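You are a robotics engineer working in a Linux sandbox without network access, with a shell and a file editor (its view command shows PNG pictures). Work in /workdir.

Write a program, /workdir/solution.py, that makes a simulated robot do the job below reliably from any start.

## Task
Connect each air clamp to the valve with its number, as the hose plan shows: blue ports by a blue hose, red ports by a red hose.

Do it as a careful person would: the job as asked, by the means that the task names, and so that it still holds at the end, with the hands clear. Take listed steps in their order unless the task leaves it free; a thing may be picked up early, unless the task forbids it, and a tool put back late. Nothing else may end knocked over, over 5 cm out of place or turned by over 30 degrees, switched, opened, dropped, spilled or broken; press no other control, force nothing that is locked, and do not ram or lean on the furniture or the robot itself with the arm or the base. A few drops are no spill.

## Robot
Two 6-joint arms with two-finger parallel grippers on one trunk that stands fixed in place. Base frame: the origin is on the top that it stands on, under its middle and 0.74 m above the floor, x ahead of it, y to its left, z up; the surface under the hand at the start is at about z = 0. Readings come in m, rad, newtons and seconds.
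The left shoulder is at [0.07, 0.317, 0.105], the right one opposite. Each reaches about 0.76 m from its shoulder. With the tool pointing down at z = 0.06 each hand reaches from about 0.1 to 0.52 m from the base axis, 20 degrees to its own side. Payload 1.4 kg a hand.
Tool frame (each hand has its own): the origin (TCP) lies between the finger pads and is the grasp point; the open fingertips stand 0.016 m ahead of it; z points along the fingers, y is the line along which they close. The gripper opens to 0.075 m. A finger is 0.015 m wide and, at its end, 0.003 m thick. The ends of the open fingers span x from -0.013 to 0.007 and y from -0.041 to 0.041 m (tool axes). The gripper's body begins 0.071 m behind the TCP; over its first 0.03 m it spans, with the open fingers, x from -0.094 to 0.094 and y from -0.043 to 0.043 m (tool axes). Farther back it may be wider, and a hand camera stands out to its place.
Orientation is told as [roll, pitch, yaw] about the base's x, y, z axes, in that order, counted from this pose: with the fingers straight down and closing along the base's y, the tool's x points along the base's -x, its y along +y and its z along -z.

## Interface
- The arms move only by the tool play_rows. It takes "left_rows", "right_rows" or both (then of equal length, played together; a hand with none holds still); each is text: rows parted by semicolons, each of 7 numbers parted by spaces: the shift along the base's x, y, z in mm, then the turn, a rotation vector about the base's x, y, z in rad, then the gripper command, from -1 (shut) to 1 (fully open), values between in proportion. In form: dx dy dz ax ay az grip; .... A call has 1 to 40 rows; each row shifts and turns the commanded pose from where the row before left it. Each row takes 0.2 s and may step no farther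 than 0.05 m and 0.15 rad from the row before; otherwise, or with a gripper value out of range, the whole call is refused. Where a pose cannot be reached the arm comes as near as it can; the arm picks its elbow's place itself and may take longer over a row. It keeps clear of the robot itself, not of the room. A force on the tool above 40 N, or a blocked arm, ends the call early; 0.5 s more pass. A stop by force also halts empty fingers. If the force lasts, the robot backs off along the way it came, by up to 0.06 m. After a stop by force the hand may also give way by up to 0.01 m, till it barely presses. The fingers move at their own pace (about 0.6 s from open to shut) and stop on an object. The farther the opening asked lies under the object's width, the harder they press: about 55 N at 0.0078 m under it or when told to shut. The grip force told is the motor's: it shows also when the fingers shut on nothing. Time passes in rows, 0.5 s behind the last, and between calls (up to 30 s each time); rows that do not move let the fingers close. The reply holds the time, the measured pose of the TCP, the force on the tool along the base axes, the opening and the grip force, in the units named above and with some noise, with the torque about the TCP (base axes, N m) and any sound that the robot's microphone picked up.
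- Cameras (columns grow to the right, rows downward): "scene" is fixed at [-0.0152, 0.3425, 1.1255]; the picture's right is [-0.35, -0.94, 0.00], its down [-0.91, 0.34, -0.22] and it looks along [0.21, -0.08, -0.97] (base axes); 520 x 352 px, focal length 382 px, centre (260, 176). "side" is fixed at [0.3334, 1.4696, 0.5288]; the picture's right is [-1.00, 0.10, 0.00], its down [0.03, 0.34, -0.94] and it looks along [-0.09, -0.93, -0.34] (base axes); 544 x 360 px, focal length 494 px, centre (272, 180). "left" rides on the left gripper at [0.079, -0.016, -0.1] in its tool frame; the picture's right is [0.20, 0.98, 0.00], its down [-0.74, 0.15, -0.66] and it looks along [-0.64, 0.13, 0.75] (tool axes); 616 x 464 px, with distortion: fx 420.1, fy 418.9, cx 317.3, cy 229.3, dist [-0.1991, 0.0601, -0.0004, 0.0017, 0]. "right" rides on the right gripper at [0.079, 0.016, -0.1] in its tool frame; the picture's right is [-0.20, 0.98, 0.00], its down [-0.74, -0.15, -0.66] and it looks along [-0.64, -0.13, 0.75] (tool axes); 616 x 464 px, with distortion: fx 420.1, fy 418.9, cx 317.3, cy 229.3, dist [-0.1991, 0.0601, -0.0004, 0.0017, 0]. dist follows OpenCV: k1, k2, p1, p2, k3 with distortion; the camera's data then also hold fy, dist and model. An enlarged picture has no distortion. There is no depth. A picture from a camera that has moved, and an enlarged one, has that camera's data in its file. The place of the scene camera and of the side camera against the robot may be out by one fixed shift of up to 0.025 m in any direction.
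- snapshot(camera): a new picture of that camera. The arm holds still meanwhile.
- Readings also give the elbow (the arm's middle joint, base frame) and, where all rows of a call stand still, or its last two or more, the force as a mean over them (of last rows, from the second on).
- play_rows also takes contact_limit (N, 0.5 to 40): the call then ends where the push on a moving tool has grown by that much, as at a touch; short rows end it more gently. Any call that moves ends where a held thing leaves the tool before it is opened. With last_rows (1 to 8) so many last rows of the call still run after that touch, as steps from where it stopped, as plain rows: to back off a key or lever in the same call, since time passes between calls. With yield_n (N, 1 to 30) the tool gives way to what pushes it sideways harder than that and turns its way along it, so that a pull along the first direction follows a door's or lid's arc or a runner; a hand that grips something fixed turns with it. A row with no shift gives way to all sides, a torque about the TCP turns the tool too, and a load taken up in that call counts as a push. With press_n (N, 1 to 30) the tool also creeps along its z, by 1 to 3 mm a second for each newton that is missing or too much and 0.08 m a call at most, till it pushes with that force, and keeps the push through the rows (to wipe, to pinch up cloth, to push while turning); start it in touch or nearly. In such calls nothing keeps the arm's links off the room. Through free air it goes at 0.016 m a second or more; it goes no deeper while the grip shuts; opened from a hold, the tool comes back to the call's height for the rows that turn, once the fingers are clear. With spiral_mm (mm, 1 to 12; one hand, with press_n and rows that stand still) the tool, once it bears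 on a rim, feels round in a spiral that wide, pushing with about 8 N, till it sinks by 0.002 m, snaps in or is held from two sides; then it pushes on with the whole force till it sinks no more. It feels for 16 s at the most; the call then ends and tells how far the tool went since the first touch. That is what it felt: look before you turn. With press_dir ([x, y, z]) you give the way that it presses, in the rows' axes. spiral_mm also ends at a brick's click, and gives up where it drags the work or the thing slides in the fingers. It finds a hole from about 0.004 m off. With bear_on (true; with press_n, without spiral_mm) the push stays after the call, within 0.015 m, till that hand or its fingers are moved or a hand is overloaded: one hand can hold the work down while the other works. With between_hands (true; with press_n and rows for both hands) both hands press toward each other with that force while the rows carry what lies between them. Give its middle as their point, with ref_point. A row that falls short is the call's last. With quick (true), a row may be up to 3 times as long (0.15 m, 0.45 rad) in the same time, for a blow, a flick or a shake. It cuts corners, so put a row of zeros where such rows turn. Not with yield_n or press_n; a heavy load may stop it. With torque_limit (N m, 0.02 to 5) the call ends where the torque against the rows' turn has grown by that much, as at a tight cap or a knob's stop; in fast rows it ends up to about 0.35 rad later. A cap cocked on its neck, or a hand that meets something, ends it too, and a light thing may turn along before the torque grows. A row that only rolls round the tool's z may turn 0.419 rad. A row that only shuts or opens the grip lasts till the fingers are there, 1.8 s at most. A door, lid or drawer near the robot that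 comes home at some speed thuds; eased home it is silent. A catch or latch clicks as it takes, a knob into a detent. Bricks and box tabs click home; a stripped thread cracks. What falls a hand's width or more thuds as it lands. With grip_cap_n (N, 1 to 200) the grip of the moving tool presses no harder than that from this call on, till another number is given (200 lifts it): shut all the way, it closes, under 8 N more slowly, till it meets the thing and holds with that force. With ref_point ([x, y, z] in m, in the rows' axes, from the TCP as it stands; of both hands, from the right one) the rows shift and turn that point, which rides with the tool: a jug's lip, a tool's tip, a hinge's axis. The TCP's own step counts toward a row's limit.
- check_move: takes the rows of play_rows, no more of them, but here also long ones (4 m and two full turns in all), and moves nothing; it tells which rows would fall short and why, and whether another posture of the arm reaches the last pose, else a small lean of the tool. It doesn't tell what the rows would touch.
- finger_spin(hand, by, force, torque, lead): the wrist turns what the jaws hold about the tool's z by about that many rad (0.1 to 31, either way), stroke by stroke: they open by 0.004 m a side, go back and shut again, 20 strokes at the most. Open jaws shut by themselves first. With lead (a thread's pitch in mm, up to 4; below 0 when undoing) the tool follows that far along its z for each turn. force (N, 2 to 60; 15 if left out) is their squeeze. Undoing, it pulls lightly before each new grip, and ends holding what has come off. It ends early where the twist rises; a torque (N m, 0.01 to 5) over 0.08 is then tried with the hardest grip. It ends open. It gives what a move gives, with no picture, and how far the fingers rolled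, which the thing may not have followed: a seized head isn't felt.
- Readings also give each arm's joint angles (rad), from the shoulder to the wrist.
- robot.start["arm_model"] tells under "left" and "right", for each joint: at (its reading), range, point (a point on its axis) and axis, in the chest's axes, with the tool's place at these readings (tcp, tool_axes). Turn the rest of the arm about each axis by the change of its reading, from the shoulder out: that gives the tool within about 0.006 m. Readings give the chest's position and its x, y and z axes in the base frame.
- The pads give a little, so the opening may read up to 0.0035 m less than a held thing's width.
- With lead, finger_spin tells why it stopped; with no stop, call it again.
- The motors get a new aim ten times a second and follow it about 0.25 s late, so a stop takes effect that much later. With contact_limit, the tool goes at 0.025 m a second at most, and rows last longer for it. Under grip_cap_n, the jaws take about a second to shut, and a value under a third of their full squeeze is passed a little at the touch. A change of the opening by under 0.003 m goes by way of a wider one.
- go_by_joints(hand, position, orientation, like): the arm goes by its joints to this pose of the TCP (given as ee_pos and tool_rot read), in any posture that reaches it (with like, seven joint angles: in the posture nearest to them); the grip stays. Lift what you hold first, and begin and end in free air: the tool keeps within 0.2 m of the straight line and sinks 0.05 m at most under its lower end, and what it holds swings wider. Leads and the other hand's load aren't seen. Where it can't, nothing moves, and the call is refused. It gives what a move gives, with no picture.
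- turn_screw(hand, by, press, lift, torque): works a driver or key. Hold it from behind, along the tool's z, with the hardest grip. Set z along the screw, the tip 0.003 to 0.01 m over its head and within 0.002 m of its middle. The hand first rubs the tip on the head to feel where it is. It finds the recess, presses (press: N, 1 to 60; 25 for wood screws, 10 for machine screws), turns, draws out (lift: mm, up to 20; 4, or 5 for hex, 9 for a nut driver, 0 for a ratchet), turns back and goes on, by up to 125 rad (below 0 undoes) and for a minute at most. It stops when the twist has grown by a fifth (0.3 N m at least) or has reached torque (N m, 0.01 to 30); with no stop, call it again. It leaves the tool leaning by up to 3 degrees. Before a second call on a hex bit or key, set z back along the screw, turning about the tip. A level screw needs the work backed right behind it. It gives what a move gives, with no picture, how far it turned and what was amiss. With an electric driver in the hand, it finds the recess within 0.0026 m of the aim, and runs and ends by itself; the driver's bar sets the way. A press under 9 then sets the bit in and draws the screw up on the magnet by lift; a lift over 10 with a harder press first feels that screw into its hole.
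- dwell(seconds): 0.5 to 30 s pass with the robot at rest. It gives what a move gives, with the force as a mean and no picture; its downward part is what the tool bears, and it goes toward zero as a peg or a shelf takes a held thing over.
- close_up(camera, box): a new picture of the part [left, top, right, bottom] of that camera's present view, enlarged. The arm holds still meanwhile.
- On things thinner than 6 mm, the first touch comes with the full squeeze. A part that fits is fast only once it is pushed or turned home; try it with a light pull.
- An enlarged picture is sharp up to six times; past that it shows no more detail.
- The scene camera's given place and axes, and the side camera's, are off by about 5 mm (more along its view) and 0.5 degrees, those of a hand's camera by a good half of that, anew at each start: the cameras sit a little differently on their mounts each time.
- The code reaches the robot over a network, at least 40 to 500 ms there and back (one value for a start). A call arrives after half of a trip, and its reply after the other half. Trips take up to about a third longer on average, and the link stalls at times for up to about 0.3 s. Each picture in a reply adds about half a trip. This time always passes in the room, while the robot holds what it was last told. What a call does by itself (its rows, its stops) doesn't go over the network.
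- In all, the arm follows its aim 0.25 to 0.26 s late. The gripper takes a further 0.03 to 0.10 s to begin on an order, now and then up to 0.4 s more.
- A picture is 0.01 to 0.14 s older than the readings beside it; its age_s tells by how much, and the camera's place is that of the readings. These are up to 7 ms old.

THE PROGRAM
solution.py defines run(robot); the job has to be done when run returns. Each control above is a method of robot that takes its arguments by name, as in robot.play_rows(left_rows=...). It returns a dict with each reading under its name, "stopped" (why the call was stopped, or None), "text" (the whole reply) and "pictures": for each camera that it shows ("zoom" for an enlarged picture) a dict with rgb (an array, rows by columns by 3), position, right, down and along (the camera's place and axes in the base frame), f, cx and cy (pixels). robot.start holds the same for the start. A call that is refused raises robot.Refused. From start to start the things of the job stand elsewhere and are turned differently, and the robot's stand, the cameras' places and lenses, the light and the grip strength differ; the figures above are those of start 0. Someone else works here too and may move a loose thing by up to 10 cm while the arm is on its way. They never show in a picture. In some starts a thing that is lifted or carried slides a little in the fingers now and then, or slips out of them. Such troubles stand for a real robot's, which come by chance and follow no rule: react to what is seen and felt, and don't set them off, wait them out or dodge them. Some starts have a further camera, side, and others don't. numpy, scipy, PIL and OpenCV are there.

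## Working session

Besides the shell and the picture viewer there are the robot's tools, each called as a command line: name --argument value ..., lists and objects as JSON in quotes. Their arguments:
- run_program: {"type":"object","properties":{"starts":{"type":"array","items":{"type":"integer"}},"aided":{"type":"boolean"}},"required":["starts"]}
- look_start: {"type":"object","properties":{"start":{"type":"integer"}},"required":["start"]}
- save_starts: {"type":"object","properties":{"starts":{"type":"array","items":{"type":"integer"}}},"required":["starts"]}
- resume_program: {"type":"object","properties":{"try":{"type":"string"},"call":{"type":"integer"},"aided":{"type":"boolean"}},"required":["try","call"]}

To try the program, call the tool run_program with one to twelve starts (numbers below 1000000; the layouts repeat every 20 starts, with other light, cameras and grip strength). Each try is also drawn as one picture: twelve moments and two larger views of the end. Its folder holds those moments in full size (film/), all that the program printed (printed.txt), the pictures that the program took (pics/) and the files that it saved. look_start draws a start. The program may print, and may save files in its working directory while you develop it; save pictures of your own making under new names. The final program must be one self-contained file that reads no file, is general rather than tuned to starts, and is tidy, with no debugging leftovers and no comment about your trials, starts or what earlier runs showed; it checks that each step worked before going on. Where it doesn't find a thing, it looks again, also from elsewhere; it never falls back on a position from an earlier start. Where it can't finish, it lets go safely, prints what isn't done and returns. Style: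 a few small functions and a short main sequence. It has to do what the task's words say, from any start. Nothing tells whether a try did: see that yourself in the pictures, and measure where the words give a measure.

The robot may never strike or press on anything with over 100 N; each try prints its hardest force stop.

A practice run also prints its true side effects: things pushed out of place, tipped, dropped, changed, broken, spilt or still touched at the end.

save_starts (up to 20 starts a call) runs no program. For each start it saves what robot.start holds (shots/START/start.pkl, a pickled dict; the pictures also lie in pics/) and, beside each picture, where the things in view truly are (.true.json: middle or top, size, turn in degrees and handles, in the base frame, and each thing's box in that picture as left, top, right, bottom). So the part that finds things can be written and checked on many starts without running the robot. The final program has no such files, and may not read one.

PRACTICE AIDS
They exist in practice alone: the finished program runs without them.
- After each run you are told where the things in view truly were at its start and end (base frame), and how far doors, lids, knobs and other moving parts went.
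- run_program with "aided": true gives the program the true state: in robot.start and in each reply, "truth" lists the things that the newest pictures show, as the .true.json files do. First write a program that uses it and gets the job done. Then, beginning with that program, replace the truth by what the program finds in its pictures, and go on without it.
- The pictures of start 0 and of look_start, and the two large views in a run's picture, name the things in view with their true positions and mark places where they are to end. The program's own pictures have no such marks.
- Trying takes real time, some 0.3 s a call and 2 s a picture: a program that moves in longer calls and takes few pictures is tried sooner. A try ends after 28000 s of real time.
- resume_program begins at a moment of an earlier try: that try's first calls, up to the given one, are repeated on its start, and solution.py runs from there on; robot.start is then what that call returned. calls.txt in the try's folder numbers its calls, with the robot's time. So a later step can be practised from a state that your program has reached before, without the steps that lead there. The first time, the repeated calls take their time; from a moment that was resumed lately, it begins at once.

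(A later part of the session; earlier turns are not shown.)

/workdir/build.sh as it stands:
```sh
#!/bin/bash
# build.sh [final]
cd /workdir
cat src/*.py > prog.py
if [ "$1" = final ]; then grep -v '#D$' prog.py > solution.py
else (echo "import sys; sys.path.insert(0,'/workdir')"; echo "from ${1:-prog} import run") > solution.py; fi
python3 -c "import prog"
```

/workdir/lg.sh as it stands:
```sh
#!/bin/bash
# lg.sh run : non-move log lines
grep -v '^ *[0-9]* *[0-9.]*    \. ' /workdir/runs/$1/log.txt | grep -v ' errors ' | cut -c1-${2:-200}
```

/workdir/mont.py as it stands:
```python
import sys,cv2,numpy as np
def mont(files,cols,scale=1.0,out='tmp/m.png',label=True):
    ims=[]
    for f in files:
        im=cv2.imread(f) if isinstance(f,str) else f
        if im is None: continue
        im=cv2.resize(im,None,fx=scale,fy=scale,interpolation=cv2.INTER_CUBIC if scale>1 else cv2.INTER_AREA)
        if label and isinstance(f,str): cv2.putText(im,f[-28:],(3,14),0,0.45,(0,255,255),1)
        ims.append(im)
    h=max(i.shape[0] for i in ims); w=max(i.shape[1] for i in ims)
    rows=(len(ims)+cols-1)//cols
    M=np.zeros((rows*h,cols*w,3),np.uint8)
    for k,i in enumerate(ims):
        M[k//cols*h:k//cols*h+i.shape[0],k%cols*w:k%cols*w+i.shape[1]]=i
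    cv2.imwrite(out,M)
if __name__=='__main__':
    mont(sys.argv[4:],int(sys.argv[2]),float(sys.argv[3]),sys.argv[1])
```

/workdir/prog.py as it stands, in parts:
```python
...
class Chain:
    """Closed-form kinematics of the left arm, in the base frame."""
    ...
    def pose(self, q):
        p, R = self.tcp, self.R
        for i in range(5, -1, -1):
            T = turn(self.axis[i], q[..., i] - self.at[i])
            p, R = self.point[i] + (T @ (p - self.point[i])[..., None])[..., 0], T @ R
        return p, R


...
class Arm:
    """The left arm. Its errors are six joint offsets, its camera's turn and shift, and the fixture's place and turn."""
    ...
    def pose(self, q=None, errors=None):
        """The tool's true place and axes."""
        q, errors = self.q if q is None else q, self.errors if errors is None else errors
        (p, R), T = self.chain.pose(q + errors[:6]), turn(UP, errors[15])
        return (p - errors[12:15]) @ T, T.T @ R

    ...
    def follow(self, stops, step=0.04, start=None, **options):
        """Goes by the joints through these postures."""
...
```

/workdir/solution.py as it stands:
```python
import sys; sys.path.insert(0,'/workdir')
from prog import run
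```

```bash
cd /workdir && awk '$1>=33 && $1<=68' runs/032_start15/log.txt | cut -c1-190
```

```text
  33   65.7 held [ 2.6  0.4 14.5] phi 63 was 63 support 0.92 TRUE [0.37, 0.411, 0.082] yaw 91.0 tilt 8 | true-mine [-0.18  1.63  3.48] mine -209/8
  33   65.7 ring ('clamp', 1, 'red') h-120 b-55 [-2.6   1.67 -0.31] 0.91
  34   67.8    . 2 p [  2.9 155.3  88.9] h240 b-55 F [1.2, -1.5, -0.9] M [0.0, 0.03, 0.01] w14.1 g60   
  35   68.8    . 1 p [  4.6 154.6  88.4] h240 b-55 F [0.6, 0.1, 0.5] M [-0.02, 0.01, 0.0] w14.1 g60   
  35   68.8 before [ 0.04 -0.73  4.55]
  36   70.2    . 3 p [  3.7 155.9  81.9] h240 b-55 F [1.8, 0.6, 1.6] M [-0.02, -0.02, -0.07] w14.1 g60   
  36   70.2 near [-0.63  0.7  -2.03]
  37   72.2    . 6 p [  3.8 156.2  79.1] h240 b-55 F [-0.1, 0.3, 3.8] M [0.05, -0.08, 0.02] w14.1 g60   
  37   72.2 caught [-0.96  0.71 -4.8 ]
  38   73.6    . 3 p [  3.8 155.2  75.3] h240 b-54 F [-1.8, -1.5, 11.0] M [0.01, -0.06, -0.05] w14.1 g60   
  39   73.6 press 9 [-0.07  0.26 -8.59] [  9.2 166.8  64.1] tilt 8
  40   75.7    . 5 p [  0.9 155.1  65.1] h240 b-54 F [-4.0, -7.0, 21.4] M [0.03, -0.08, -0.01] w14.1 g60   
  41   75.7 press 15 0 0 [  1.5   2.7 -18.8] set() [  8.2 165.7  59.1] tilt 7
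  42   77.5    . 3 p [ -1.3 154.3  62.1] h240 b-54 F [-2.0, -3.9, 21.8] M [0.19, -0.15, -0.07] w14.1 g60   
  43   77.5 press 19 0 0 [  3.2   4.2 -21.8] set() [  8.2 165.7  58.1] tilt 7
  44   78.9    . 1 p [ -0.5 155.6  62.8] h240 b-50 F [-3.8, -6.1, 22.8] M [0.44, -0.29, 0.03] w14.1 g60   
  45   78.9 press 19 4 0 [  1.7   4.2 -21.1] set() [  8.2 166.7  58.1] tilt 9
  46   80.3    . 1 p [ -2.4 155.   61.9] h240 b-53 F [-5.9, -7.6, 26.5] M [0.12, -0.03, -0.03] w14.1 g60   
  47   80.3 press 19 1 3 [  3.2   5.5 -22. ] set() [  7.2 165.7  58.1] tilt 7
  48   81.6    . 1 p [ -0.1 153.6  62.3] h240 b-53 F [-2.6, -6.5, 20.9] M [0.2, -0.37, 0.06] w14.1 g60   
  49   81.6 press 19 1 -3 [  3.3   2.9 -21.6] set() [  9.3 164.8  58.1] tilt 7
  50   83.2    . 2 p [ -1.7 152.2  61.6] h240 b-57 F [-3.5, -4.1, 22.7] M [0.13, -0.09, -0.01] w14.1 g60   
  51   83.2 press 19 -3 0 [  5.3   3.5 -22.3] set() [  7.3 164.7  58.1] tilt 3
  52   84.8    . 2 p [  2.1 153.3  69.5] h240 b-58 F [-0.2, -0.7, 2.4] M [0.07, -0.11, 0.04] w14.1 g60   
  52   84.8 MISSED
  53   86.1    . 3 p [ -1.9 148.9  85.8] h240 b-56 F [-0.5, 0.1, -1.2] M [-0.04, -0.07, 0.0] w14.1 g60   heard: pop
  54   86.1 held [ 2.3  0.3 14.8] phi 55 was 63 support 0.82 TRUE [0.361, 0.408, 0.07] yaw 90.0 tilt 2 | true-mine [0.13 2.8  3.95] mine 22/2
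  55   88.3    . 2 p [  5.4 155.1 101.1] h240 b-50 F [-1.7, 0.2, -1.0] M [0.02, -0.01, 0.01] w14.1 g61   
  56   89.3    . 1 p [  6.3 153.3  98.7] h240 b-50 F [-1.3, 0.6, -1.4] M [0.03, 0.0, 0.02] w14.1 g60   
  57   89.3 held [ 2.3  0.2 14.9] phi 56 was 55 support 0.92 TRUE [0.368, 0.411, 0.082] yaw 90.0 tilt 5 | true-mine [-0.33  3.31  4.28] mine -215/6
  57   89.3 ring ('clamp', 1, 'red') h-120 b-50 [-2.38  0.84 -0.37] 0.91
  58   91.3    . 1 p [  3.9 154.4  89.9] h240 b-50 F [1.5, 0.2, 0.6] M [-0.03, 0.04, 0.01] w14.1 g60   
  58   91.3 before [-0.88  0.33  5.03]
  59   92.6    . 3 p [  3.3 155.   83.5] h240 b-50 F [1.7, -0.2, 0.4] M [0.01, 0.01, 0.02] w14.1 g60   
  59   92.6 near [-1.1   1.13 -1.41]
  60   94.4    . 5 p [  3.  154.4  80. ] h240 b-50 F [2.2, -0.3, 4.0] M [0.0, -0.03, -0.01] w14.1 g60   
  60   94.4 caught [-0.4   1.12 -4.89]
  61   95.8    . 3 p [  2.6 153.8  74.6] h240 b-50 F [-1.5, -2.6, 10.8] M [0.03, -0.04, -0.02] w14.1 g60   
  62   95.8 press 9 [  0.3   1.1 -10.3] [  8.2 165.7  63.1] tilt 5
  63   98.0    . 5 p [ -0.3 153.1  65.2] h239 b-50 F [-1.9, -2.7, 17.0] M [0.08, -0.2, -0.05] w14.1 g60   heard: snap
  64   98.0 press 15 0 0 [  2.3   3.4 -19.7] {'snap', 'pop'} [  7.3 164.7  58.1] tilt 4
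  65   99.6    . 2 p [  2.7 154.7  71.2] h240 b-50 F [-1.3, -0.8, 3.4] M [0.13, -0.15, -0.04] w14.1 g60   
  66  100.8    . 1 p [ -2.2 151.7  66.8] h239 b-49 F [-1.1, -0.6, 0.4] M [0.02, 0.0, -0.01] w26.3 g0   
  67  102.3    . 4 p [-27.7 109.5 100.9] h239 b-48 F [0.7, 0.6, -1.5] M [-0.01, -0.04, -0.04] w26.3 g0   
```

```bash
cd /workdir && ./lg.sh 032_start15 170 | awk '$1>=185 && $1<=340' 
```

```text
 185  270.9 held [ 2.4  0.5 13.4] phi 64 was 58 support 0.92 TRUE [0.255, 0.489, 0.025] yaw -90.0 tilt 95 | true-mine [ 2.85  2.09 -0.  ] mine -261/96
 189  278.9 held [ 2.3  0.6 13.6] phi 63 was 64 support 0.92 TRUE [0.471, 0.345, 0.083] yaw 11.0 tilt 9 | true-mine [0.01 1.   3.77] mine -231/8
 189  278.9 ring ('valve', 1, 'blue') h-140 b-55 [-2.39  2.52  0.25] 0.91
 191  282.0 before [-0.63  0.46  4.39]
 192  283.4 near [ 0.21 -0.77 -0.46]
 193  285.6 caught [ 0.75 -1.34 -4.54]
 195  287.2 press 9 [ 0.95 -0.4  -9.39] [110.9 102.8  64.1] tilt 8
 197  289.6 press 15 0 0 [  3.2   2.7 -19.7] {'pop'} [110.9 102.8  61.1] tilt 7
 199  291.4 press 19 0 0 [  3.9   3.4 -22.7] {'pop'} [110.9 102.8  61.1] tilt 7
 201  292.8 press 19 4 0 [  2.    3.3 -22.5] {'pop'} [111.9 102.9  60.1] tilt 11
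 203  294.3 press 19 1 3 [  3.6   4.6 -22.6] {'pop'} [110.9 102.8  60.1] tilt 8
 205  295.7 press 19 1 -3 [  3.5   2.4 -22.9] {'pop'} [111.9 101.9  60.1] tilt 9
 207  297.3 press 19 -3 0 [  5.8   3.4 -23.2] {'pop'} [109.9 101.8  60.1] tilt 4
 208  299.2 MISSED
 210  300.6 held [ 2.5  0.3 13.3] phi 60 was 64 support 0.82 TRUE [0.457, 0.347, 0.068] yaw 11.0 tilt 4 | true-mine [-0.26  4.39  3.11] mine -249/5
 213  303.9 held [ 2.4  0.5 13.5] phi 61 was 64 support 0.91 TRUE [0.471, 0.346, 0.082] yaw 11.0 tilt 5 | true-mine [-0.29  2.16  3.28] mine -229/6
 213  303.9 ring ('valve', 1, 'blue') h-140 b-55 [-2.17  2.56 -0.01] 0.91
 216  308.1 before [-1.07 -0.74  4.4 ]
 217  309.5 near [ 0.32 -1.4   0.32]
 218  311.7 caught [ 2.49 -1.3  -3.48]
 220  313.3 press 9 [ 3.68 -1.21 -8.56] [109.9 101.8  64.1] tilt 5
 222  315.6 press 15 0 0 [  5.2   1.9 -18.3] {'pop'} [109.9 101.8  61.1] tilt 3
 224  317.4 press 19 0 0 [  7.2   3.1 -22.3] {'pop'} [109.9 101.8  60.1] tilt 3
 226  318.8 press 19 4 0 [  4.8   3.3 -21.9] {'pop'} [110.9 102.8  60.1] tilt 7
 228  320.2 press 19 1 3 [  6.3   4.8 -22.2] {'pop'} [109.9 102.8  60.1] tilt 5
 230  321.5 press 19 1 -3 [  6.2   2.  -22.2] {'pop'} [111.  100.8  60.1] tilt 5
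 232  323.1 press 19 -3 0 [  8.9   1.6 -21.9] {'pop'} [109.  100.8  60.1] tilt 1
 233  324.9 MISSED
 235  326.3 held [ 2.3  0.3 13.4] phi 59 was 64 support 0.82 TRUE [0.457, 0.344, 0.07] yaw 12.0 tilt 3 | true-mine [0.52 4.29 3.91] mine -253/4
 238  329.8 held [ 2.4  0.4 13.6] phi 61 was 64 support 0.90 TRUE [0.471, 0.346, 0.082] yaw 12.0 tilt 4 | true-mine [-0.38  2.54  3.24] mine -232/6
 238  329.8 ring ('valve', 1, 'blue') h-140 b-55 [-1.82  2.6   0.09] 0.90
 239  331.9 before [-0.81  0.81  4.16]
 240  333.3 near [-0.47 -0.28 -1.01]
 241  335.5 caught [-1.12  0.34 -2.2 ]
 243  336.9 press 9 [-0.62  0.89 -4.68] [113.9 104.9  70.1] tilt 4
 243  336.9 MISSED
 245  338.8 held [ 2.3  0.3 13.4] phi 60 was 64 support 0.84 TRUE [0.454, 0.348, 0.068] yaw 11.0 tilt 10 | true-mine [0.31 2.55 4.07] mine -250/10
 248  342.1 held [ 2.4  0.5 13.5] phi 61 was 64 support 0.87 TRUE [0.471, 0.347, 0.082] yaw 12.0 tilt 4 | true-mine [-0.37  3.84  3.42] mine -230/6
 248  342.1 ring ('valve', 1, 'blue') h-140 b-55 [-1.63  1.39  0.22] 0.90
 250  345.3 before [-0.22 -0.43  3.98]
 251  346.7 near [-0.61  0.3  -0.76]
 252  348.9 caught [-0.62  0.65 -2.41]
 254  350.3 press 9 [-0.25  0.85 -4.22] [114.9 103.9  70.1] tilt 4
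 254  350.3 MISSED
 256  352.1 held [ 2.3  0.3 13.3] phi 60 was 64 support 0.85 TRUE [0.452, 0.346, 0.067] yaw 11.0 tilt 10 | true-mine [0.41 2.28 2.96] mine -248/11
 261  357.6 held [ 2.4  0.5 13.4] phi 61 was 64 support 0.94 TRUE [0.471, 0.347, 0.082] yaw 12.0 tilt 5 | true-mine [-0.35  3.    3.29] mine -226/6
 261  357.6 ring ('valve', 1, 'blue') h-140 b-55 [-1.88  1.55  0.35] 0.90
 262  359.5 before [-0.41 -0.38  5.67]
 263  360.9 near [-0.94  1.02 -0.76]
 264  363.0 caught [ 0.21  1.44 -6.24]
 266  364.6 press 9 [  1.1   2.2 -11. ] [109.9 101.8  63.1] tilt 4
 268  367.0 press 15 0 0 [  3.7   3.7 -19.1] {'pop'} [109.9 101.8  61.1] tilt 4
 270  368.8 press 19 0 0 [  5.2   5.4 -22.9] {'pop'} [109.9 101.8  60.1] tilt 4
 272  370.1 press 19 4 0 [  3.    4.9 -22.8] {'pop'} [110.9 102.8  60.1] tilt 7
 274  371.5 press 19 1 3 [  4.6   6.2 -22.9] {'pop'} [109.9 102.8  60.1] tilt 6
 276  372.9 press 19 1 -3 [  4.4   3.7 -22.9] {'pop'} [110.9 101.8  60.1] tilt 5
 278  374.5 press 19 -3 0 [  6.7   4.7 -23.6] {'pop'} [109.  100.8  60.1] tilt 1
 279  376.4 MISSED
 281  377.8 held [ 2.2  0.3 13.3] phi 60 was 64 support 0.85 TRUE [0.457, 0.347, 0.068] yaw 12.0 tilt 4 | true-mine [0.23 3.59 2.96] mine -239/4
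 284  381.1 held [ 2.2  0.3 13.5] phi 61 was 64 support 0.91 TRUE [0.471, 0.346, 0.083] yaw 12.0 tilt 5 | true-mine [0.18 2.1  4.01] mine -232/6
 284  381.1 ring ('valve', 1, 'blue') h-140 b-55 [-2.33  2.3  -0.03] 0.90
 286  384.2 before [-0.94 -0.41  4.32]
 287  385.6 near [ 0.47 -0.4  -1.62]
 288  387.7 caught [ 1.57 -0.41 -5.3 ]
 290  389.3 press 9 [ 2.75 -0.33 -9.77] [109.9 101.8  63.1] tilt 5
 292  391.7 press 15 0 0 [  4.7   2.1 -18.8] {'pop'} [109.9 101.8  61.1] tilt 4
 294  393.5 press 19 0 0 [  6.4   3.4 -22.7] {'pop'} [109.9 101.8  60.1] tilt 4
 296  394.9 press 19 4 0 [  3.8   3.4 -22.2] {'pop'} [110.9 102.8  60.1] tilt 8
 298  396.2 press 19 1 3 [  5.6   5.1 -22.3] {'pop'} [109.9 102.8  60.1] tilt 6
 300  397.6 press 19 1 -3 [  5.5   2.3 -22.7] {'pop'} [110.9 101.8  60.1] tilt 5
 302  399.3 press 19 -3 0 [  8.1   3.5 -23.4] {'pop'} [109.  100.8  60.1] tilt 1
 303  401.0 MISSED
 305  402.5 held [ 2.2  0.3 13.3] phi 60 was 64 support 0.83 TRUE [0.457, 0.347, 0.068] yaw 13.0 tilt 3 | true-mine [0.21 4.3  3.31] mine -242/4
 309  406.9 held [ 2.2  0.5 13.4] phi 61 was 64 support 0.90 TRUE [0.471, 0.346, 0.083] yaw 13.0 tilt 5 | true-mine [-0.47  2.34  4.02] mine -229/6
 309  406.9 ring ('valve', 1, 'blue') h-140 b-55 [-2.06  2.39 -0.09] 0.91
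 310  409.2 before [-0.21  0.5   5.28]
 311  410.6 near [-0.23 -1.55 -0.56]
 312  412.8 caught [-0.86 -2.03 -2.17]
 314  414.1 press 9 [-1.31 -0.82 -4.16] [116.9 105.9  70.1] tilt 3
 314  414.1 MISSED
 316  415.9 held [ 2.3  0.3 13.2] phi 61 was 64 support 0.86 TRUE [0.456, 0.346, 0.068] yaw 12.0 tilt 9 | true-mine [0.69 2.55 4.22] mine -246/10
 319  419.2 held [ 2.3  0.5 13.2] phi 61 was 64 support 0.91 TRUE [0.47, 0.347, 0.081] yaw 13.0 tilt 5 | true-mine [-0.03  3.01  3.38] mine -231/6
 319  419.2 ring ('valve', 1, 'blue') h-140 b-55 [-1.91  1.56  0.48] 0.89
 320  421.3 before [-1.37  0.58  4.43]
 321  422.7 near [ 0.9  -0.64 -0.63]
 322  424.8 caught [ 1.41 -0.59 -3.34]
 324  426.4 press 9 [ 2.11 -0.39 -7.99] [109.9 101.8  65.1] tilt 3
 326  429.0 press 15 0 0 [  3.5   2.8 -19.6] {'pop'} [109.9 101.8  61.1] tilt 2
 328  430.8 press 19 0 0 [  5.    4.1 -22.3] {'pop'} [109.9 101.8  60.1] tilt 3
 330  432.2 press 19 4 0 [  2.7   4.  -22. ] {'pop'} [110.9 101.8  60.1] tilt 6
 332  433.5 press 19 1 3 [  4.    5.2 -21.5] {'pop'} [108.9 102.8  60.1] tilt 5
 334  434.9 press 19 1 -3 [  4.6   2.7 -22.6] {'pop'} [110.  100.8  60.1] tilt 4
 336  436.4 press 19 -3 0 [  6.5   2.8 -22.4] {'pop'} [109.  100.8  60.1] tilt 1
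 337  438.2 MISSED
 339  439.6 held [ 2.2  0.2 13.2] phi 58 was 64 support 0.80 TRUE [0.456, 0.344, 0.069] yaw 13.0 tilt 2 | true-mine [0.16 4.44 3.14] mine -261/3
 339  439.6 FAILED ('valve', 1, 'blue') the plug did not click in
```

```bash
cd /workdir && for r in 032_start15 032_start5 032_start2 032_start11 032_start0 032_start8; do echo $r; ./lg.sh $r 150 | grep -E " press |ring |MISSED|standing" | awk '{ if ($3=="ring") printf "\n%s %s%s%s %s %s |",$1,$4,$5,$6,$7,$8; else if ($3=="press") {n=NF; s=($0 ~ /snap/)?"*":""; z=$(n-2); gsub(/\]/,"",z); printf " %s:%s/%s%s",$4,z,$n,s} else if ($3=="MISSED") printf " M"; else printf " OK" }'; echo; done
```

```text
032_start15

33 ('clamp',1,'red') h-120 b-55 | 9:64.1/8 15:59.1/7 19:58.1/7 19:58.1/9 19:58.1/7 19:58.1/7 19:58.1/3 M
57 ('clamp',1,'red') h-120 b-50 | 9:63.1/5 15:58.1/4* OK
87 ('valve',1,'red') h-135 b-55 | 9:64.1/7 15:58.1/6* OK
124 ('clamp',1,'blue') h-115 b-55 | 9:64.1/7 15:59.1/7 19:58.1/6 19:58.1/9 19:58.1/7 19:58.1/6 19:58.1/2 M
148 ('clamp',1,'blue') h-125 b-50 | 9:63.1/3 15:58.1/2* OK
189 ('valve',1,'blue') h-140 b-55 | 9:64.1/8 15:61.1/7 19:61.1/7 19:60.1/11 19:60.1/8 19:60.1/9 19:60.1/4 M
213 ('valve',1,'blue') h-140 b-55 | 9:64.1/5 15:61.1/3 19:60.1/3 19:60.1/7 19:60.1/5 19:60.1/5 19:60.1/1 M
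238 ('valve',1,'blue') h-140 b-55 | 9:70.1/4 M
248 ('valve',1,'blue') h-140 b-55 | 9:70.1/4 M
261 ('valve',1,'blue') h-140 b-55 | 9:63.1/4 15:61.1/4 19:60.1/4 19:60.1/7 19:60.1/6 19:60.1/5 19:60.1/1 M
284 ('valve',1,'blue') h-140 b-55 | 9:63.1/5 15:61.1/4 19:60.1/4 19:60.1/8 19:60.1/6 19:60.1/5 19:60.1/1 M
309 ('valve',1,'blue') h-140 b-55 | 9:70.1/3 M
319 ('valve',1,'blue') h-140 b-55 | 9:65.1/3 15:61.1/2 19:60.1/3 19:60.1/6 19:60.1/5 19:60.1/4 19:60.1/1 M
365 ('valve',1,'blue') h-140 b-55 | 9:66.1/9 15:62.1/8 19:62.1/8 19:61.1/12 19:61.1/9 19:61.1/9 19:61.1/5 M
389 ('valve',1,'blue') h-140 b-55 | 9:62.1/5 15:60.1/4 19:60.1/4 19:60.1/8 19:60.1/6 19:60.1/6 19:60.1/2 M
412 ('valve',1,'blue') h-140 b-55 | 9:70.1/4 M
422 ('valve',1,'blue') h-140 b-55 | 9:70.1/3 M
434 ('valve',1,'blue') h-140 b-55 | 9:62.1/3 15:60.1/2 19:59.1/2 19:59.1/6 19:60.1/4 19:60.1/4 19:60.1/1 M
458 ('valve',1,'blue') h-140 b-52 | 9:62.1/3 15:61.1/2 19:60.1/2 19:60.1/6 19:60.1/5 19:60.1/4 19:60.1/1 M
483 ('valve',1,'blue') h-140 b-47 | 9:70.1/1 M
494 ('valve',1,'blue') h-140 b-47 | 9:70.1/0 M
529 ('valve',1,'blue') h-140 b-55 | 9:63.1/9 15:62.1/10 19:62.1/12 19:61.1/16 19:61.1/14 19:61.1/14 19:61.1/10 M
555 ('valve',1,'blue') h-140 b-55 | 9:62.1/6 15:58.1/5* OK
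596 ('clamp',2,'red') h-140 b-52 | 9:64.1/4 15:62.1/4 19:62.1/4 19:62.1/4 19:59.1/4* OK
639 ('valve',2,'red') h-170 b-53 | 9:63.1/8 15:61.1/8 19:58.1/8* OK
677 ('clamp',2,'blue') h-140 b-57 | 9:65.1/4 15:58.1/4* OK
707 ('valve',2,'blue') h-170 b-55 | 9:64.1/9 15:62.1/8 19:60.1/8 19:60.1/12 19:59.1/9 19:59.1/9 19:59.1/5* OK
766 ('clamp',4,'red') h110 b-55 | 9:10.1/90 M
032_start5

35 ('clamp',1,'red') h-120 b-53 | 9:60.6/5 15:54.6/4* OK
63 ('valve',1,'red') h-135 b-55 | 9:64.6/7 M
75 ('valve',1,'red') h-135 b-55 | 9:60.6/7 15:54.6/7* OK
110 ('clamp',1,'blue') h-110 b-55 | 9:60.6/7 15:54.6/6* OK
168 ('valve',1,'blue') h-140 b-52 | 9:60.6/6 15:54.6/5* OK
226 ('clamp',2,'red') h-140 b-57 | 9:61.6/11 15:59.6/15 19:59.6/16 19:58.6/18 19:59.6/17 19:59.6/17 19:59.6/15 M
252 ('clamp',2,'red') h-140 b-60 | 9:62.6/10 15:58.6/12 19:58.6/12 19:58.6/16 19:58.6/14 19:58.6/13 19:58.6/12 M
276 ('clamp',2,'red') h-140 b-60 | 9:61.6/8 15:57.6/8 19:56.6/8 19:56.6/12 19:55.6/9 19:55.6/9* OK
032_start2

35 ('clamp',1,'red') h-120 b-53 | 9:60.6/5 15:55.6/4* OK
66 ('valve',1,'red') h-135 b-55 | 9:60.6/8 15:57.6/7 19:55.6/7* OK
110 ('clamp',1,'blue') h-115 b-55 | 9:63.6/7 M
123 ('clamp',1,'blue') h-110 b-55 | 9:61.6/6 15:55.6/5* OK
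152 ('valve',1,'blue') h-140 b-55 | 9:61.6/8 15:58.6/7 19:56.6/7 19:56.6/10* OK
240 ('clamp',2,'red') h-130 b-52 | 9:59.6/4 15:55.6/4* OK
293 ('valve',2,'red') h-170 b-53 | 9:62.6/43 M
305 ('valve',2,'red') h-170 b-58 | 9:61.6/46 15:57.6/62 19:55.6/69 19:54.6/76 19:54.6/76 19:53.6/78 19:52.6/76 M
032_start11

32 ('clamp',1,'red') h-120 b-55 | 9:62.6/7 M
43 ('clamp',1,'red') h-120 b-55 | 9:59.6/8 15:54.6/7* OK
73 ('valve',1,'red') h-135 b-55 | 9:59.6/8 15:55.6/7* OK
109 ('clamp',1,'blue') h-125 b-55 | 9:62.6/8 15:58.6/8 19:55.6/8 19:55.6/11* OK
147 ('valve',1,'blue') h-140 b-52 | 9:63.6/36 M
264 ('valve',1,'blue') h-140 b-52 | 9:60.6/7 15:55.6/7 19:54.6/7* OK
312 ('clamp',2,'red') h-140 b-47 | 9:62.6/13 15:59.6/16 19:59.6/16 19:59.6/20 19:59.6/19 19:59.6/18 19:59.6/17 M
335 ('clamp',2,'red') h-140 b-60 | 9:59.6/6 15:54.6/6* OK
032_start0

99 ('clamp',1,'red') h-120 b-55 | 9:62.4/9 15:59.4/8 19:57.4/8 19:56.4/11 19:56.4/8 19:56.4/8 19:56.4/4 M
122 ('clamp',1,'red') h-120 b-55 | 9:62.4/4 15:56.4/2* OK
156 ('valve',1,'red') h-135 b-55 | 9:62.4/7 15:56.4/6* OK
193 ('clamp',1,'blue') h-115 b-55 | 9:62.4/7 15:56.4/6* OK
254 ('valve',1,'blue') h-140 b-52 | 9:64.4/5 15:56.4/4* OK
382 ('clamp',2,'red') h-145 b-53 | 9:67.4/4 M
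394 ('clamp',2,'red') h-145 b-53 | 9:65.4/4 15:65.4/4 M
410 ('clamp',2,'red') h-145 b-53 | 9:67.4/4 M
423 ('clamp',2,'red') h-145 b-53 | 9:67.4/4 M
438 ('clamp',2,'red') h-145 b-53 | 9:64.4/3 15:64.4/3 M
452 ('clamp',2,'red') h-145 b-53 | 9:63.4/4 15:63.4/4 19:63.4/3 19:63.4/3 19:61.4/3 19:61.4/3 19:58.4/3 OK
032_start8

28 ('clamp',1,'red') h-120 b-55 | 9:53.5/6 15:48.5/6* OK
58 ('valve',1,'red') h-135 b-55 | 9:54.5/8 15:51.5/7 19:49.5/8* OK
95 ('clamp',1,'blue') h-125 b-57 | 9:54.5/6 15:48.5/5* OK
164 ('valve',1,'blue') h-140 b-52 | 9:53.5/5 15:48.5/5* OK
224 ('clamp',2,'red') h-140 b-52 | 9:58.5/5 M
236 ('clamp',2,'red') h-140 b-52 | 9:59.5/4 M
249 ('clamp',2,'red') h-140 b-52 | 9:57.5/4 15:57.5/4 M
264 ('clamp',2,'red') h-140 b-52 | 9:56.5/4 15:56.5/4 M
278 ('clamp',2,'red') h-140 b-52 | 9:60.5/5 M
290 ('clamp',2,'red') h-140 b-52 | 9:58.5/4 15:58.5/4 M
306 ('clamp',2,'red') h-140 b-52 | 9:57.5/5 15:57.5/5 M
322 ('clamp',2,'red') h-140 b-52 | 9:60.5/5 M
```

```bash
cd /workdir && grep -h HEARD runs/03*/log.txt | head; cd runs/032_start15/dbg && ls | awk -F_ '$1>=490 && $1<=575' | tr '\n' ' '; python3 /workdir/mont.py /workdir/tmp/m.png 3 0.8 0213_ring.jpg 0235_fit.jpg 0340_sideW.jpg 0341_sceneW.jpg 0434_ring.jpg 0555_ring.jpg
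```

```text
0491_fit.jpg 0491_held.pkl 0494_fit.jpg 0494_held.pkl 0494_ring.jpg 0502_fit.jpg 0502_held.pkl 0503_sideW.jpg 0504_sceneW.jpg 0514_survey.jpg 0516_survey.jpg 0518_fit.jpg 0518_lying.pkl 0525_fit.jpg 0525_held.pkl 0529_fit.jpg 0529_held.pkl 0529_ring.jpg 0550_fit.jpg 0550_held.pkl 0555_fit.jpg 0555_held.pkl 0555_ring.jpg 0567_fit.jpg 0567_ring.jpg 0570_top.jpg 0571_sideW.jpg 0572_sceneW.jpg 0575_survey.jpg 
```

View /workdir/tmp/m.png

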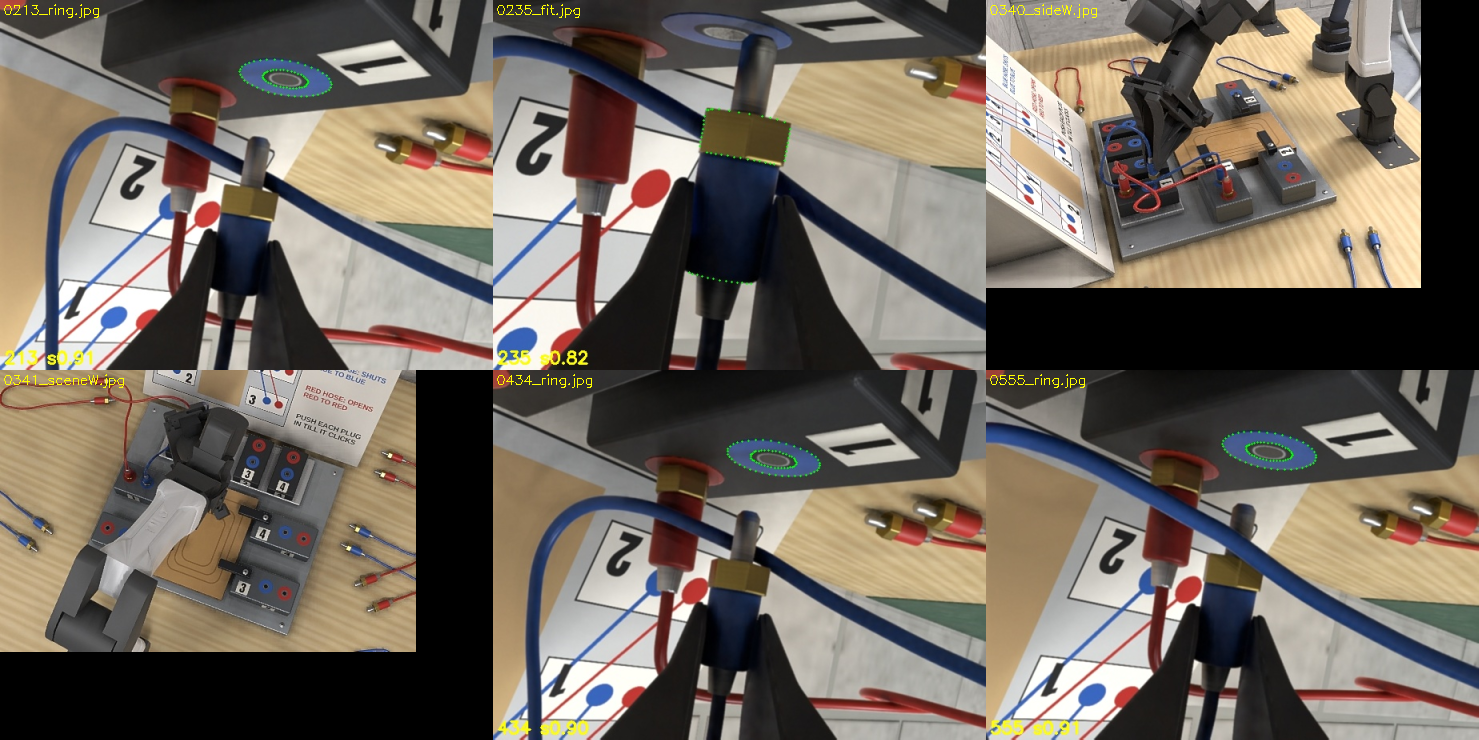

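```bash
cd /workdir && for r in runs/032*; do grep " errors " $r/log.txt | tail -1 | cut -c1-220; done; cat > st7.py <<'E'
from prog import *
def run(robot):
    arm=Arm(robot); rng=np.random.default_rng(1)
    q0=np.array([-0.3,-0.3,2.0,0.8,1.6,0.2])
    arm.follow([q0])
    out=open('probe.txt','w')
    for k in range(260):
        q=np.array([rng.uniform(-0.9,1.0),rng.uniform(-1.4,-0.3),rng.uniform(2.2,3.0),rng.uniform(-0.2,1.2),rng.uniform(0.9,2.3),rng.uniform(-1,1)])
        p,R=arm.chain.pose(np.linspace(arm.q,q,7))
        if p[-1,2]<0.03: continue
        rows=np.c_[np.diff(p,axis=0)*1000,Rotation.from_matrix(R[1:]@R[:-1].transpose(0,2,1)).as_rotvec()]
        r=robot.check_move(left_rows=";".join(" ".join(f"{v:.4f}" for v in (*row,1)) for row in rows))
        out.write(' '.join('%.3f'%v for v in q)+' | '+r['text'].replace('\n',' / ')+'\n'); out.flush()
    print(list(r.keys()))
E
./build.sh st7
```

```text
  12   26.7 errors [ 0.   -0.28  0.58 -1.75  1.08 -1.32  0.08 -0.49 -0.04] [  3.9  -0.3   0.8 361.2 252.5  -1.4  -1.7] rms 0.74 [13, 6, 6, 8, 8, 8]
  12   26.9 errors [ 0.    0.19 -0.09 -0.62  0.76 -5.45 -0.17  0.12 -0.43] [  1.8  -2.9  -1.9 359.2 254.5   0.4   1.6] rms 0.76 [14, 6, 7, 8, 9, 7]
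  12   27.6 errors [-0.   -0.43  1.17 -1.24 -1.44 -1.23  0.06 -0.4   0.16] [  1.5   0.   -3.6 356.  246.4  -3.1 -10.8] rms 0.92 [13, 6, 7, 8, 8, 7]
  18   40.3 errors [-0.   -0.22  0.97  1.84 -1.9   2.91 -0.24  0.07 -0.01] [ -1.9   0.3  -0.  345.  241.3  -0.6   1.2] rms 1.13 [11, 6, 7, 8, 8, 7]
  12   26.5 errors [ 0.   -0.18  0.24 -0.86  0.4   0.5   0.12 -0.66  0.05] [  1.4   0.7  -1.2 358.4 249.4   0.4  -3.4] rms 0.99 [12, 6, 7, 8, 8, 7]
  12   27.6 errors [ 0.    0.47 -1.53  1.45  2.93  3.73  0.37 -0.72 -0.1 ] [ -2.4   0.9   1.9 356.3 254.    6.5   6.8] rms 1.24 [12, 6, 7, 8, 9, 8]
```

run_program --starts '[0]'

```text
start 0: the program ran to its end; ended at 38 s after 209 calls; force stops 0; side effects: none; picture: runs/033_start0/film.png
truly, at the start (base frame, m): blue clamp hose middle [0.164, 0.512, 0.003]; blue hose plug middle [0.128, 0.403, 0.007], turned 172.0 degrees; blue hose plug middle [0.168, 0.398, 0.007], turned 172.0 degrees; red clamp hose middle [0.336, 0.607, 0.003]; red hose plug middle [0.293, 0.501, 0.007], turned 165.0 degrees; red hose plug middle [0.333, 0.493, 0.007], turned 169.0 degrees; blue clamp hose middle [0.402, 0.596, 0.003]; blue hose plug middle [0.386, 0.484, 0.007], turned 178.0 degrees; blue hose plug middle [0.424, 0.482, 0.007], turned -177.0 degrees; red clamp hose middle [0.52, 0.646, 0.003]; red hose plug middle [0.472, 0.542, 0.007], turned 165.0 degrees; red hose plug middle [0.511, 0.532, 0.007], turned 165.0 degrees; blue clamp hose middle [0.209, -0.124, 0.003]; blue hose plug middle [0.162, -0.021, 0.007], turned 16.0 degrees; blue hose plug middle [0.2, -0.008, 0.007], turned 15.0 degrees; red clamp hose middle [0.294, -0.137, 0.003]
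truly, at the end (base frame, m): blue clamp hose middle [0.164, 0.512, 0.003]; blue hose plug middle [0.128, 0.403, 0.007], turned 172.0 degrees; blue hose plug middle [0.168, 0.398, 0.007], turned 172.0 degrees; red clamp hose middle [0.336, 0.607, 0.003]; red hose plug middle [0.293, 0.501, 0.007], turned 165.0 degrees; red hose plug middle [0.333, 0.493, 0.007], turned 169.0 degrees; blue clamp hose middle [0.402, 0.596, 0.003]; blue hose plug middle [0.386, 0.484, 0.007], turned 178.0 degrees; blue hose plug middle [0.424, 0.482, 0.007], turned -177.0 degrees; red clamp hose middle [0.52, 0.646, 0.003]; red hose plug middle [0.472, 0.542, 0.007], turned 165.0 degrees; red hose plug middle [0.511, 0.532, 0.007], turned 165.0 degrees; blue clamp hose middle [0.209, -0.124, 0.003]; blue hose plug middle [0.162, -0.021, 0.007], turned 16.0 degrees; blue hose plug middle [0.2, -0.008, 0.007], turned 15.0 degrees; red clamp hose middle [0.294, -0.137, 0.003]
['stopped', 'text', 'every row is in reach', 'pictures']
```

```bash
cd /workdir && grep -v "every row is in reach" runs/033_start0/probe.txt | cut -c1-420 | head -8; python3 - <<'E'
import numpy as np,pickle,prog
np.set_printoptions(suppress=True,precision=2,linewidth=200)
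ch=prog.Chain(pickle.load(open('shots/0/start.pkl','rb')))
rows=[]
for l in open('runs/033_start0/probe.txt'):
    q=np.array(l.split('|')[0].split(),float); ok='every row is in reach' in l
    p,R=ch.pose(q); w=p+R@ch.wrist; cam=p+R@[0.079,-0.016,-0.1]
    rows.append((np.linalg.norm((w-ch.point[0])[:2]),ok,q,w[2],np.linalg.norm((cam-ch.point[0])[:2]),cam[2],l.split('|')[1][:110]))
rows.sort(key=lambda r:r[0])
for r in rows[::2]: print('%.3f %d'%r[:2],r[2],'wz %.2f camr %.2f camz %.2f'%r[3:6])
E
```

```text
-0.379 -1.392 2.717 0.808 2.070 -0.436 | left hand would fall short: row 4, 5, 6 (row 4: the arm would meet the robot's body; short by 0.004 m and 0.017 rad; no clear posture reaches the last pose from here; it does with the tool turned by [-0.192, 0.035, -0.175] rad about the base axes)
-0.699 -0.704 2.504 0.815 1.815 -0.138 | left hand would fall short: row 6 (row 6: the arm would meet the robot's body; short by 0.024 m and 0.052 rad; no clear posture reaches the last pose from here; it does with the tool turned by [-0.192, -0.122, -0.122] rad about the base axes)
0.522 -0.913 2.367 1.067 0.924 -0.393 | left hand would fall short: row 6 (row 6: the arm would meet the robot's body; short by 0.026 m and 0.14 rad; no clear posture reaches the last pose from here; it does with the tool turned by [0.105, 0.157, -0.175] rad about the base axes)
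0.998 -1.112 2.879 0.648 2.028 0.261 | left hand would fall short: row 4, 5, 6 (row 4: the arm would meet the robot's body; short by 0.012 m and 0.052 rad; no clear posture reaches the last pose from here; it does with the tool turned by [0.367, 0.175, 0.332] rad about the base axes)
0.670 -1.332 2.274 1.148 1.955 -0.324 | left hand would fall short: row 6 (row 6: the arm can't take that pose from this posture; short by 0.01 m and 0.087 rad; another posture of the arm reaches the last pose)
0.279 -1.125 2.519 1.126 1.808 0.170 | left hand would fall short: row 5, 6 (row 5: the arm would meet the robot's body; short by 0.016 m and 0.052 rad; no clear posture reaches the last pose from here; it does with the tool turned by [0.0, 0.524, 0.052] rad about the base axes)
0.517 -1.261 2.845 0.964 1.149 0.254 | left hand would fall short: row 6 (row 6: the arm would meet the robot's body; short by 0.036 m and 0.122 rad; no clear posture reaches the last pose from here; it does with the tool turned by [0.244, 0.105, 0.0] rad about the base axes)
-0.495 -0.544 2.422 1.078 1.621 -0.393 | left hand would fall short: row 6 (row 6: the arm would meet the robot's body; short by 0.024 m and 0.07 rad; no clear posture reaches the last pose from here; it does with the tool turned by [-0.262, -0.035, -0.035] rad about the base axes)
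0.004 1 [ 0.56 -1.39  2.36  0.64  1.71  0.65] wz 0.34 camr 0.11 camz 0.25
0.005 1 [-0.52 -1.3   2.31  1.1   2.   -0.6 ] wz 0.32 camr 0.08 camz 0.20
0.011 1 [ 0.59 -1.34  2.38  0.95  1.76  0.02] wz 0.31 camr 0.02 camz 0.17
0.015 1 [-0.79 -1.37  2.29  0.16  0.97  0.19] wz 0.39 camr 0.10 camz 0.30
0.019 1 [-0.57 -1.32  2.26 -0.1   1.03  0.67] wz 0.41 camr 0.12 camz 0.36
0.021 1 [-0.7  -1.33  2.45 -0.07  1.45  0.16] wz 0.37 camr 0.14 camz 0.29
0.023 1 [ 0.15 -1.2   2.27 -0.1   1.79  0.26] wz 0.41 camr 0.15 camz 0.36
0.031 0 [ 0.36 -1.33  2.6   1.11  1.19 -0.73] wz 0.24 camr 0.04 camz 0.11
0.036 1 [-0.42 -1.11  2.21  1.06  0.95 -0.37] wz 0.35 camr 0.03 camz 0.21
0.040 1 [ 0.54 -1.23  2.36  0.2   1.75  0.67] wz 0.37 camr 0.16 camz 0.30
0.045 1 [-0.81 -1.21  2.35  0.55  1.53  0.92] wz 0.35 camr 0.15 camz 0.28
0.046 1 [-0.59 -1.29  2.48  0.3   1.95  0.46] wz 0.33 camr 0.15 camz 0.23
0.049 1 [-0.85 -1.25  2.44  0.27  1.51 -0.41] wz 0.34 camr 0.13 camz 0.23
0.054 1 [-0.08 -1.1   2.48  1.19  2.24 -0.83] wz 0.27 camr 0.11 camz 0.22
0.055 1 [-0.86 -1.22  2.45  0.55  1.41  0.77] wz 0.32 camr 0.14 camz 0.23
0.056 0 [-0.38 -1.34  2.7   0.68  2.3   0.2 ] wz 0.24 camr 0.07 camz 0.10
0.056 1 [ 0.08 -1.27  2.7   0.89  1.76  0.83] wz 0.23 camr 0.11 camz 0.12
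0.058 1 [-0.86 -1.29  2.62  0.63  2.07  0.91] wz 0.27 camr 0.15 camz 0.17
0.062 0 [-0.08 -1.09  2.72  1.12  2.03 -0.43] wz 0.20 camr 0.07 camz 0.12
0.062 1 [-0.2  -1.34  2.71 -0.14  1.   -0.84] wz 0.30 camr 0.19 camz 0.24
0.064 1 [-0.69 -1.18  2.43  0.24  1.34  0.15] wz 0.35 camr 0.14 camz 0.23
0.065 1 [-0.82 -1.28  2.62  0.15  1.3   0.48] wz 0.30 camr 0.15 camz 0.20
0.065 1 [ 0.08 -1.26  2.62  0.56  1.59 -0.59] wz 0.27 camr 0.10 camz 0.14
0.066 0 [ 0.56 -1.28  2.96  0.74  0.99  0.68] wz 0.16 camr 0.11 camz 0.10
0.067 1 [-0.75 -1.25  2.8   0.79  1.16  0.65] wz 0.20 camr 0.11 camz 0.12
0.070 1 [-0.24 -1.31  2.72  0.32  1.69  0.81] wz 0.26 camr 0.16 camz 0.18
0.076 1 [-0.61 -1.37  2.89  0.26  1.63  0.57] wz 0.21 camr 0.15 camz 0.11
0.076 0 [ 0.36 -1.23  2.81  0.61  1.66 -0.16] wz 0.21 camr 0.06 camz 0.07
0.080 1 [ 0.68 -1.33  2.86  0.03  1.43 -0.37] wz 0.24 camr 0.15 camz 0.12
0.081 0 [ 0.66 -1.14  2.84  0.7   2.02 -0.2 ] wz 0.19 camr 0.05 camz 0.06
0.082 1 [ 0.6  -1.19  2.86  0.58  1.04  0.94] wz 0.19 camr 0.14 camz 0.14
0.083 1 [-0.68 -1.    2.27  0.64  1.26 -0.47] wz 0.35 camr 0.12 camz 0.22
0.084 0 [ 1.   -1.11  2.88  0.65  2.03  0.26] wz 0.18 camr 0.05 camz 0.04
0.086 1 [-0.53 -1.13  2.6   0.53  1.57  0.08] wz 0.27 camr 0.10 camz 0.13
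0.088 1 [-0.49 -0.94  2.57  1.04  1.34 -0.96] wz 0.24 camr 0.09 camz 0.13
0.090 1 [-0.66 -1.16  2.65  0.34  2.01  0.21] wz 0.27 camr 0.13 camz 0.14
0.090 0 [ 0.52 -0.91  2.37  1.07  0.92 -0.39] wz 0.29 camr 0.04 camz 0.17
0.097 1 [-0.7  -0.97  2.31  0.58  1.7  -0.74] wz 0.34 camr 0.14 camz 0.23
0.098 1 [ 0.25 -1.16  2.76 -0.02  1.84  0.31] wz 0.26 camr 0.18 camz 0.15
0.099 1 [-0.34 -0.97  2.33 -0.1   2.12  0.74] wz 0.39 camr 0.23 camz 0.34
0.101 0 [ 0.78 -0.65  2.68  1.19  1.8  -0.22] wz 0.19 camr 0.04 camz 0.14
0.104 1 [-0.51 -1.11  2.8   0.19  1.58  0.96] wz 0.23 camr 0.19 camz 0.15
0.105 1 [-0.19 -1.1   2.75  0.22  1.42  0.45] wz 0.24 camr 0.15 camz 0.13
0.107 1 [ 0.46 -0.79  2.54  1.08  2.1  -0.56] wz 0.24 camr 0.08 camz 0.17
0.108 0 [ 0.4  -0.92  2.53  0.79  1.33  0.03] wz 0.26 camr 0.07 camz 0.13
0.108 1 [ 0.33 -1.09  2.77  0.1   1.35  0.08] wz 0.24 camr 0.15 camz 0.11
0.109 1 [-0.27 -1.05  2.83  0.25  1.93 -0.26] wz 0.21 camr 0.11 camz 0.07
0.110 1 [ 0.33 -1.03  2.68  0.31  2.13 -0.68] wz 0.25 camr 0.13 camz 0.15
0.112 1 [-0.2  -1.04  2.77  0.25  1.87  0.08] wz 0.23 camr 0.13 camz 0.09
0.113 1 [-0.59 -0.91  2.55  0.69  1.43  0.35] wz 0.26 camr 0.10 camz 0.14
0.115 0 [-0.33 -0.81  2.55  0.93  1.02 -0.27] wz 0.24 camr 0.04 camz 0.13
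0.116 1 [ 0.91 -0.52  2.74  0.98  2.21 -0.95] wz 0.16 camr 0.12 camz 0.17
0.117 1 [ 0.66 -1.03  2.75  0.11  1.39 -0.23] wz 0.24 camr 0.15 camz 0.11
0.119 1 [-0.74 -0.89  2.64  0.59  0.94  0.55] wz 0.23 camr 0.12 camz 0.16
0.121 1 [-0.17 -0.85  2.21  0.49  2.26 -0.43] wz 0.37 camr 0.13 camz 0.25
0.122 1 [-0.64 -0.93  2.63  0.41  1.74 -0.  ] wz 0.25 camr 0.12 camz 0.11
0.123 1 [ 0.53 -1.01  2.81 -0.14  2.23 -0.58] wz 0.24 camr 0.16 camz 0.13
0.124 1 [ 0.13 -0.99  2.8  -0.02  1.42 -0.14] wz 0.23 camr 0.16 camz 0.10
0.124 1 [ 0.41 -0.85  2.26  0.48  1.2  -0.73] wz 0.35 camr 0.18 camz 0.23
0.125 1 [ 0.48 -0.87  2.83  0.3   1.66 -0.26] wz 0.19 camr 0.10 camz 0.05
0.126 1 [-0.8  -0.98  2.69 -0.17  2.23  0.28] wz 0.28 camr 0.21 camz 0.17
0.127 1 [-0.5  -0.84  2.46  0.67  1.71  0.37] wz 0.28 camr 0.12 camz 0.15
0.130 1 [-0.01 -0.64  2.47  1.1   2.1  -0.39] wz 0.24 camr 0.06 camz 0.17
0.132 1 [-0.26 -0.87  2.36  0.17  2.14  0.86] wz 0.35 camr 0.24 camz 0.27
0.133 1 [ 0.8  -0.94  2.67 -0.17  1.84  0.84] wz 0.28 camr 0.24 camz 0.21
0.134 1 [ 0.94 -0.9   2.87 -0.12  1.44  0.12] wz 0.21 camr 0.16 camz 0.08
0.136 1 [ 0.16 -0.65  2.46  1.01  1.47 -0.7 ] wz 0.25 camr 0.09 camz 0.14
0.136 1 [-0.37 -0.8   2.65  0.5   1.49  0.15] wz 0.23 camr 0.11 camz 0.10
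0.138 1 [-0.38 -0.77  2.84  0.17  1.3   0.65] wz 0.18 camr 0.15 camz 0.09
0.138 1 [ 0.6  -0.85  2.38 -0.07  2.17  0.51] wz 0.36 camr 0.25 camz 0.27
0.141 1 [-0.22 -0.86  2.46  0.04  1.59  0.32] wz 0.33 camr 0.21 camz 0.21
0.143 1 [-0.63 -0.74  2.85  0.07  2.18  0.94] wz 0.18 camr 0.21 camz 0.07
0.146 1 [ 0.41 -0.48  2.49  1.12  2.04  0.96] wz 0.22 camr 0.11 camz 0.11
0.148 1 [-0.48 -0.74  2.62  0.42  1.71  0.63] wz 0.23 camr 0.16 camz 0.11
0.149 1 [-0.   -0.52  2.71  0.59  2.12 -0.6 ] wz 0.17 camr 0.10 camz 0.11
0.152 1 [ 0.32 -0.67  2.88 -0.1   1.63 -0.95] wz 0.17 camr 0.19 camz 0.07
0.158 1 [-0.77 -0.74  2.56  0.28  2.26 -0.79] wz 0.26 camr 0.15 camz 0.17
0.159 0 [-0.46 -0.41  2.42  1.17  1.32 -0.47] wz 0.22 camr 0.05 camz 0.15
0.160 1 [-0.11 -0.65  2.46  0.65  1.92 -0.74] wz 0.26 camr 0.14 camz 0.16
0.163 1 [-0.07 -0.51  2.39  0.99  1.9  -0.6 ] wz 0.25 camr 0.10 camz 0.17
0.164 1 [ 0.05 -0.76  2.63 -0.17  2.23 -0.7 ] wz 0.27 camr 0.19 camz 0.17
0.166 1 [ 0.86 -0.71  2.29 -0.04  1.55 -0.82] wz 0.37 camr 0.25 camz 0.27
0.168 1 [ 0.13 -0.71  2.67 -0.1   1.77  0.5 ] wz 0.25 camr 0.22 camz 0.13
0.171 1 [ 0.29 -0.64  2.62  0.23  1.45  0.88] wz 0.23 camr 0.21 camz 0.15
0.172 1 [ 0.72 -0.45  2.5   0.79  2.09 -0.7 ] wz 0.21 camr 0.12 camz 0.16
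0.173 1 [ 0.59 -0.68  2.62  0.03  1.93 -0.99] wz 0.25 camr 0.20 camz 0.16
0.176 1 [-0.52 -0.69  2.41  0.07  1.42 -0.97] wz 0.31 camr 0.25 camz 0.22
0.178 1 [-0.08 -0.65  2.33  0.34  0.93 -0.84] wz 0.32 camr 0.23 camz 0.19
0.180 1 [ 0.33 -0.36  2.48  0.86  0.99 -0.67] wz 0.20 camr 0.09 camz 0.10
0.181 1 [ 0.67 -0.43  2.73  0.14  1.98 -0.58] wz 0.17 camr 0.14 camz 0.07
0.184 1 [ 0.6  -0.66  2.54 -0.16  1.14  0.5 ] wz 0.29 camr 0.22 camz 0.18
0.187 1 [ 0.37 -0.64  2.33 -0.17  0.99  0.93] wz 0.35 camr 0.23 camz 0.29
0.190 1 [-0.27 -0.53  2.44  0.43  1.09 -0.19] wz 0.26 camr 0.15 camz 0.12
0.191 1 [-0.07 -0.44  2.51  0.51  2.2  -0.53] wz 0.22 camr 0.13 camz 0.14
0.194 1 [-0.14 -0.49  2.52  0.32  1.09  0.74] wz 0.23 camr 0.19 camz 0.16
0.195 1 [-0.62 -0.52  2.38  0.47  1.24  0.53] wz 0.27 camr 0.18 camz 0.17
0.197 1 [-0.83 -0.56  2.39  0.27  1.71  1.  ] wz 0.29 camr 0.26 camz 0.20
0.199 1 [ 0.21 -0.59  2.47 -0.2   1.2  -0.42] wz 0.30 camr 0.26 camz 0.17
0.201 1 [-0.16 -0.43  2.47  0.45  1.57 -0.35] wz 0.23 camr 0.15 camz 0.10
0.210 1 [ 0.95 -0.48  2.21  0.46  1.73  0.78] wz 0.32 camr 0.25 camz 0.21
0.219 1 [-0.59 -0.44  2.54 -0.17  1.28 -0.23] wz 0.25 camr 0.24 camz 0.11
0.224 1 [-0.4  -0.34  2.52  0.1   1.5   0.44] wz 0.22 camr 0.22 camz 0.10
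0.230 1 [ 0.01 -0.39  2.4   0.12  2.28  0.81] wz 0.26 camr 0.29 camz 0.13
0.243 1 [-0.04 -0.38  2.26  0.02  2.26  0.83] wz 0.31 camr 0.33 camz 0.21
```

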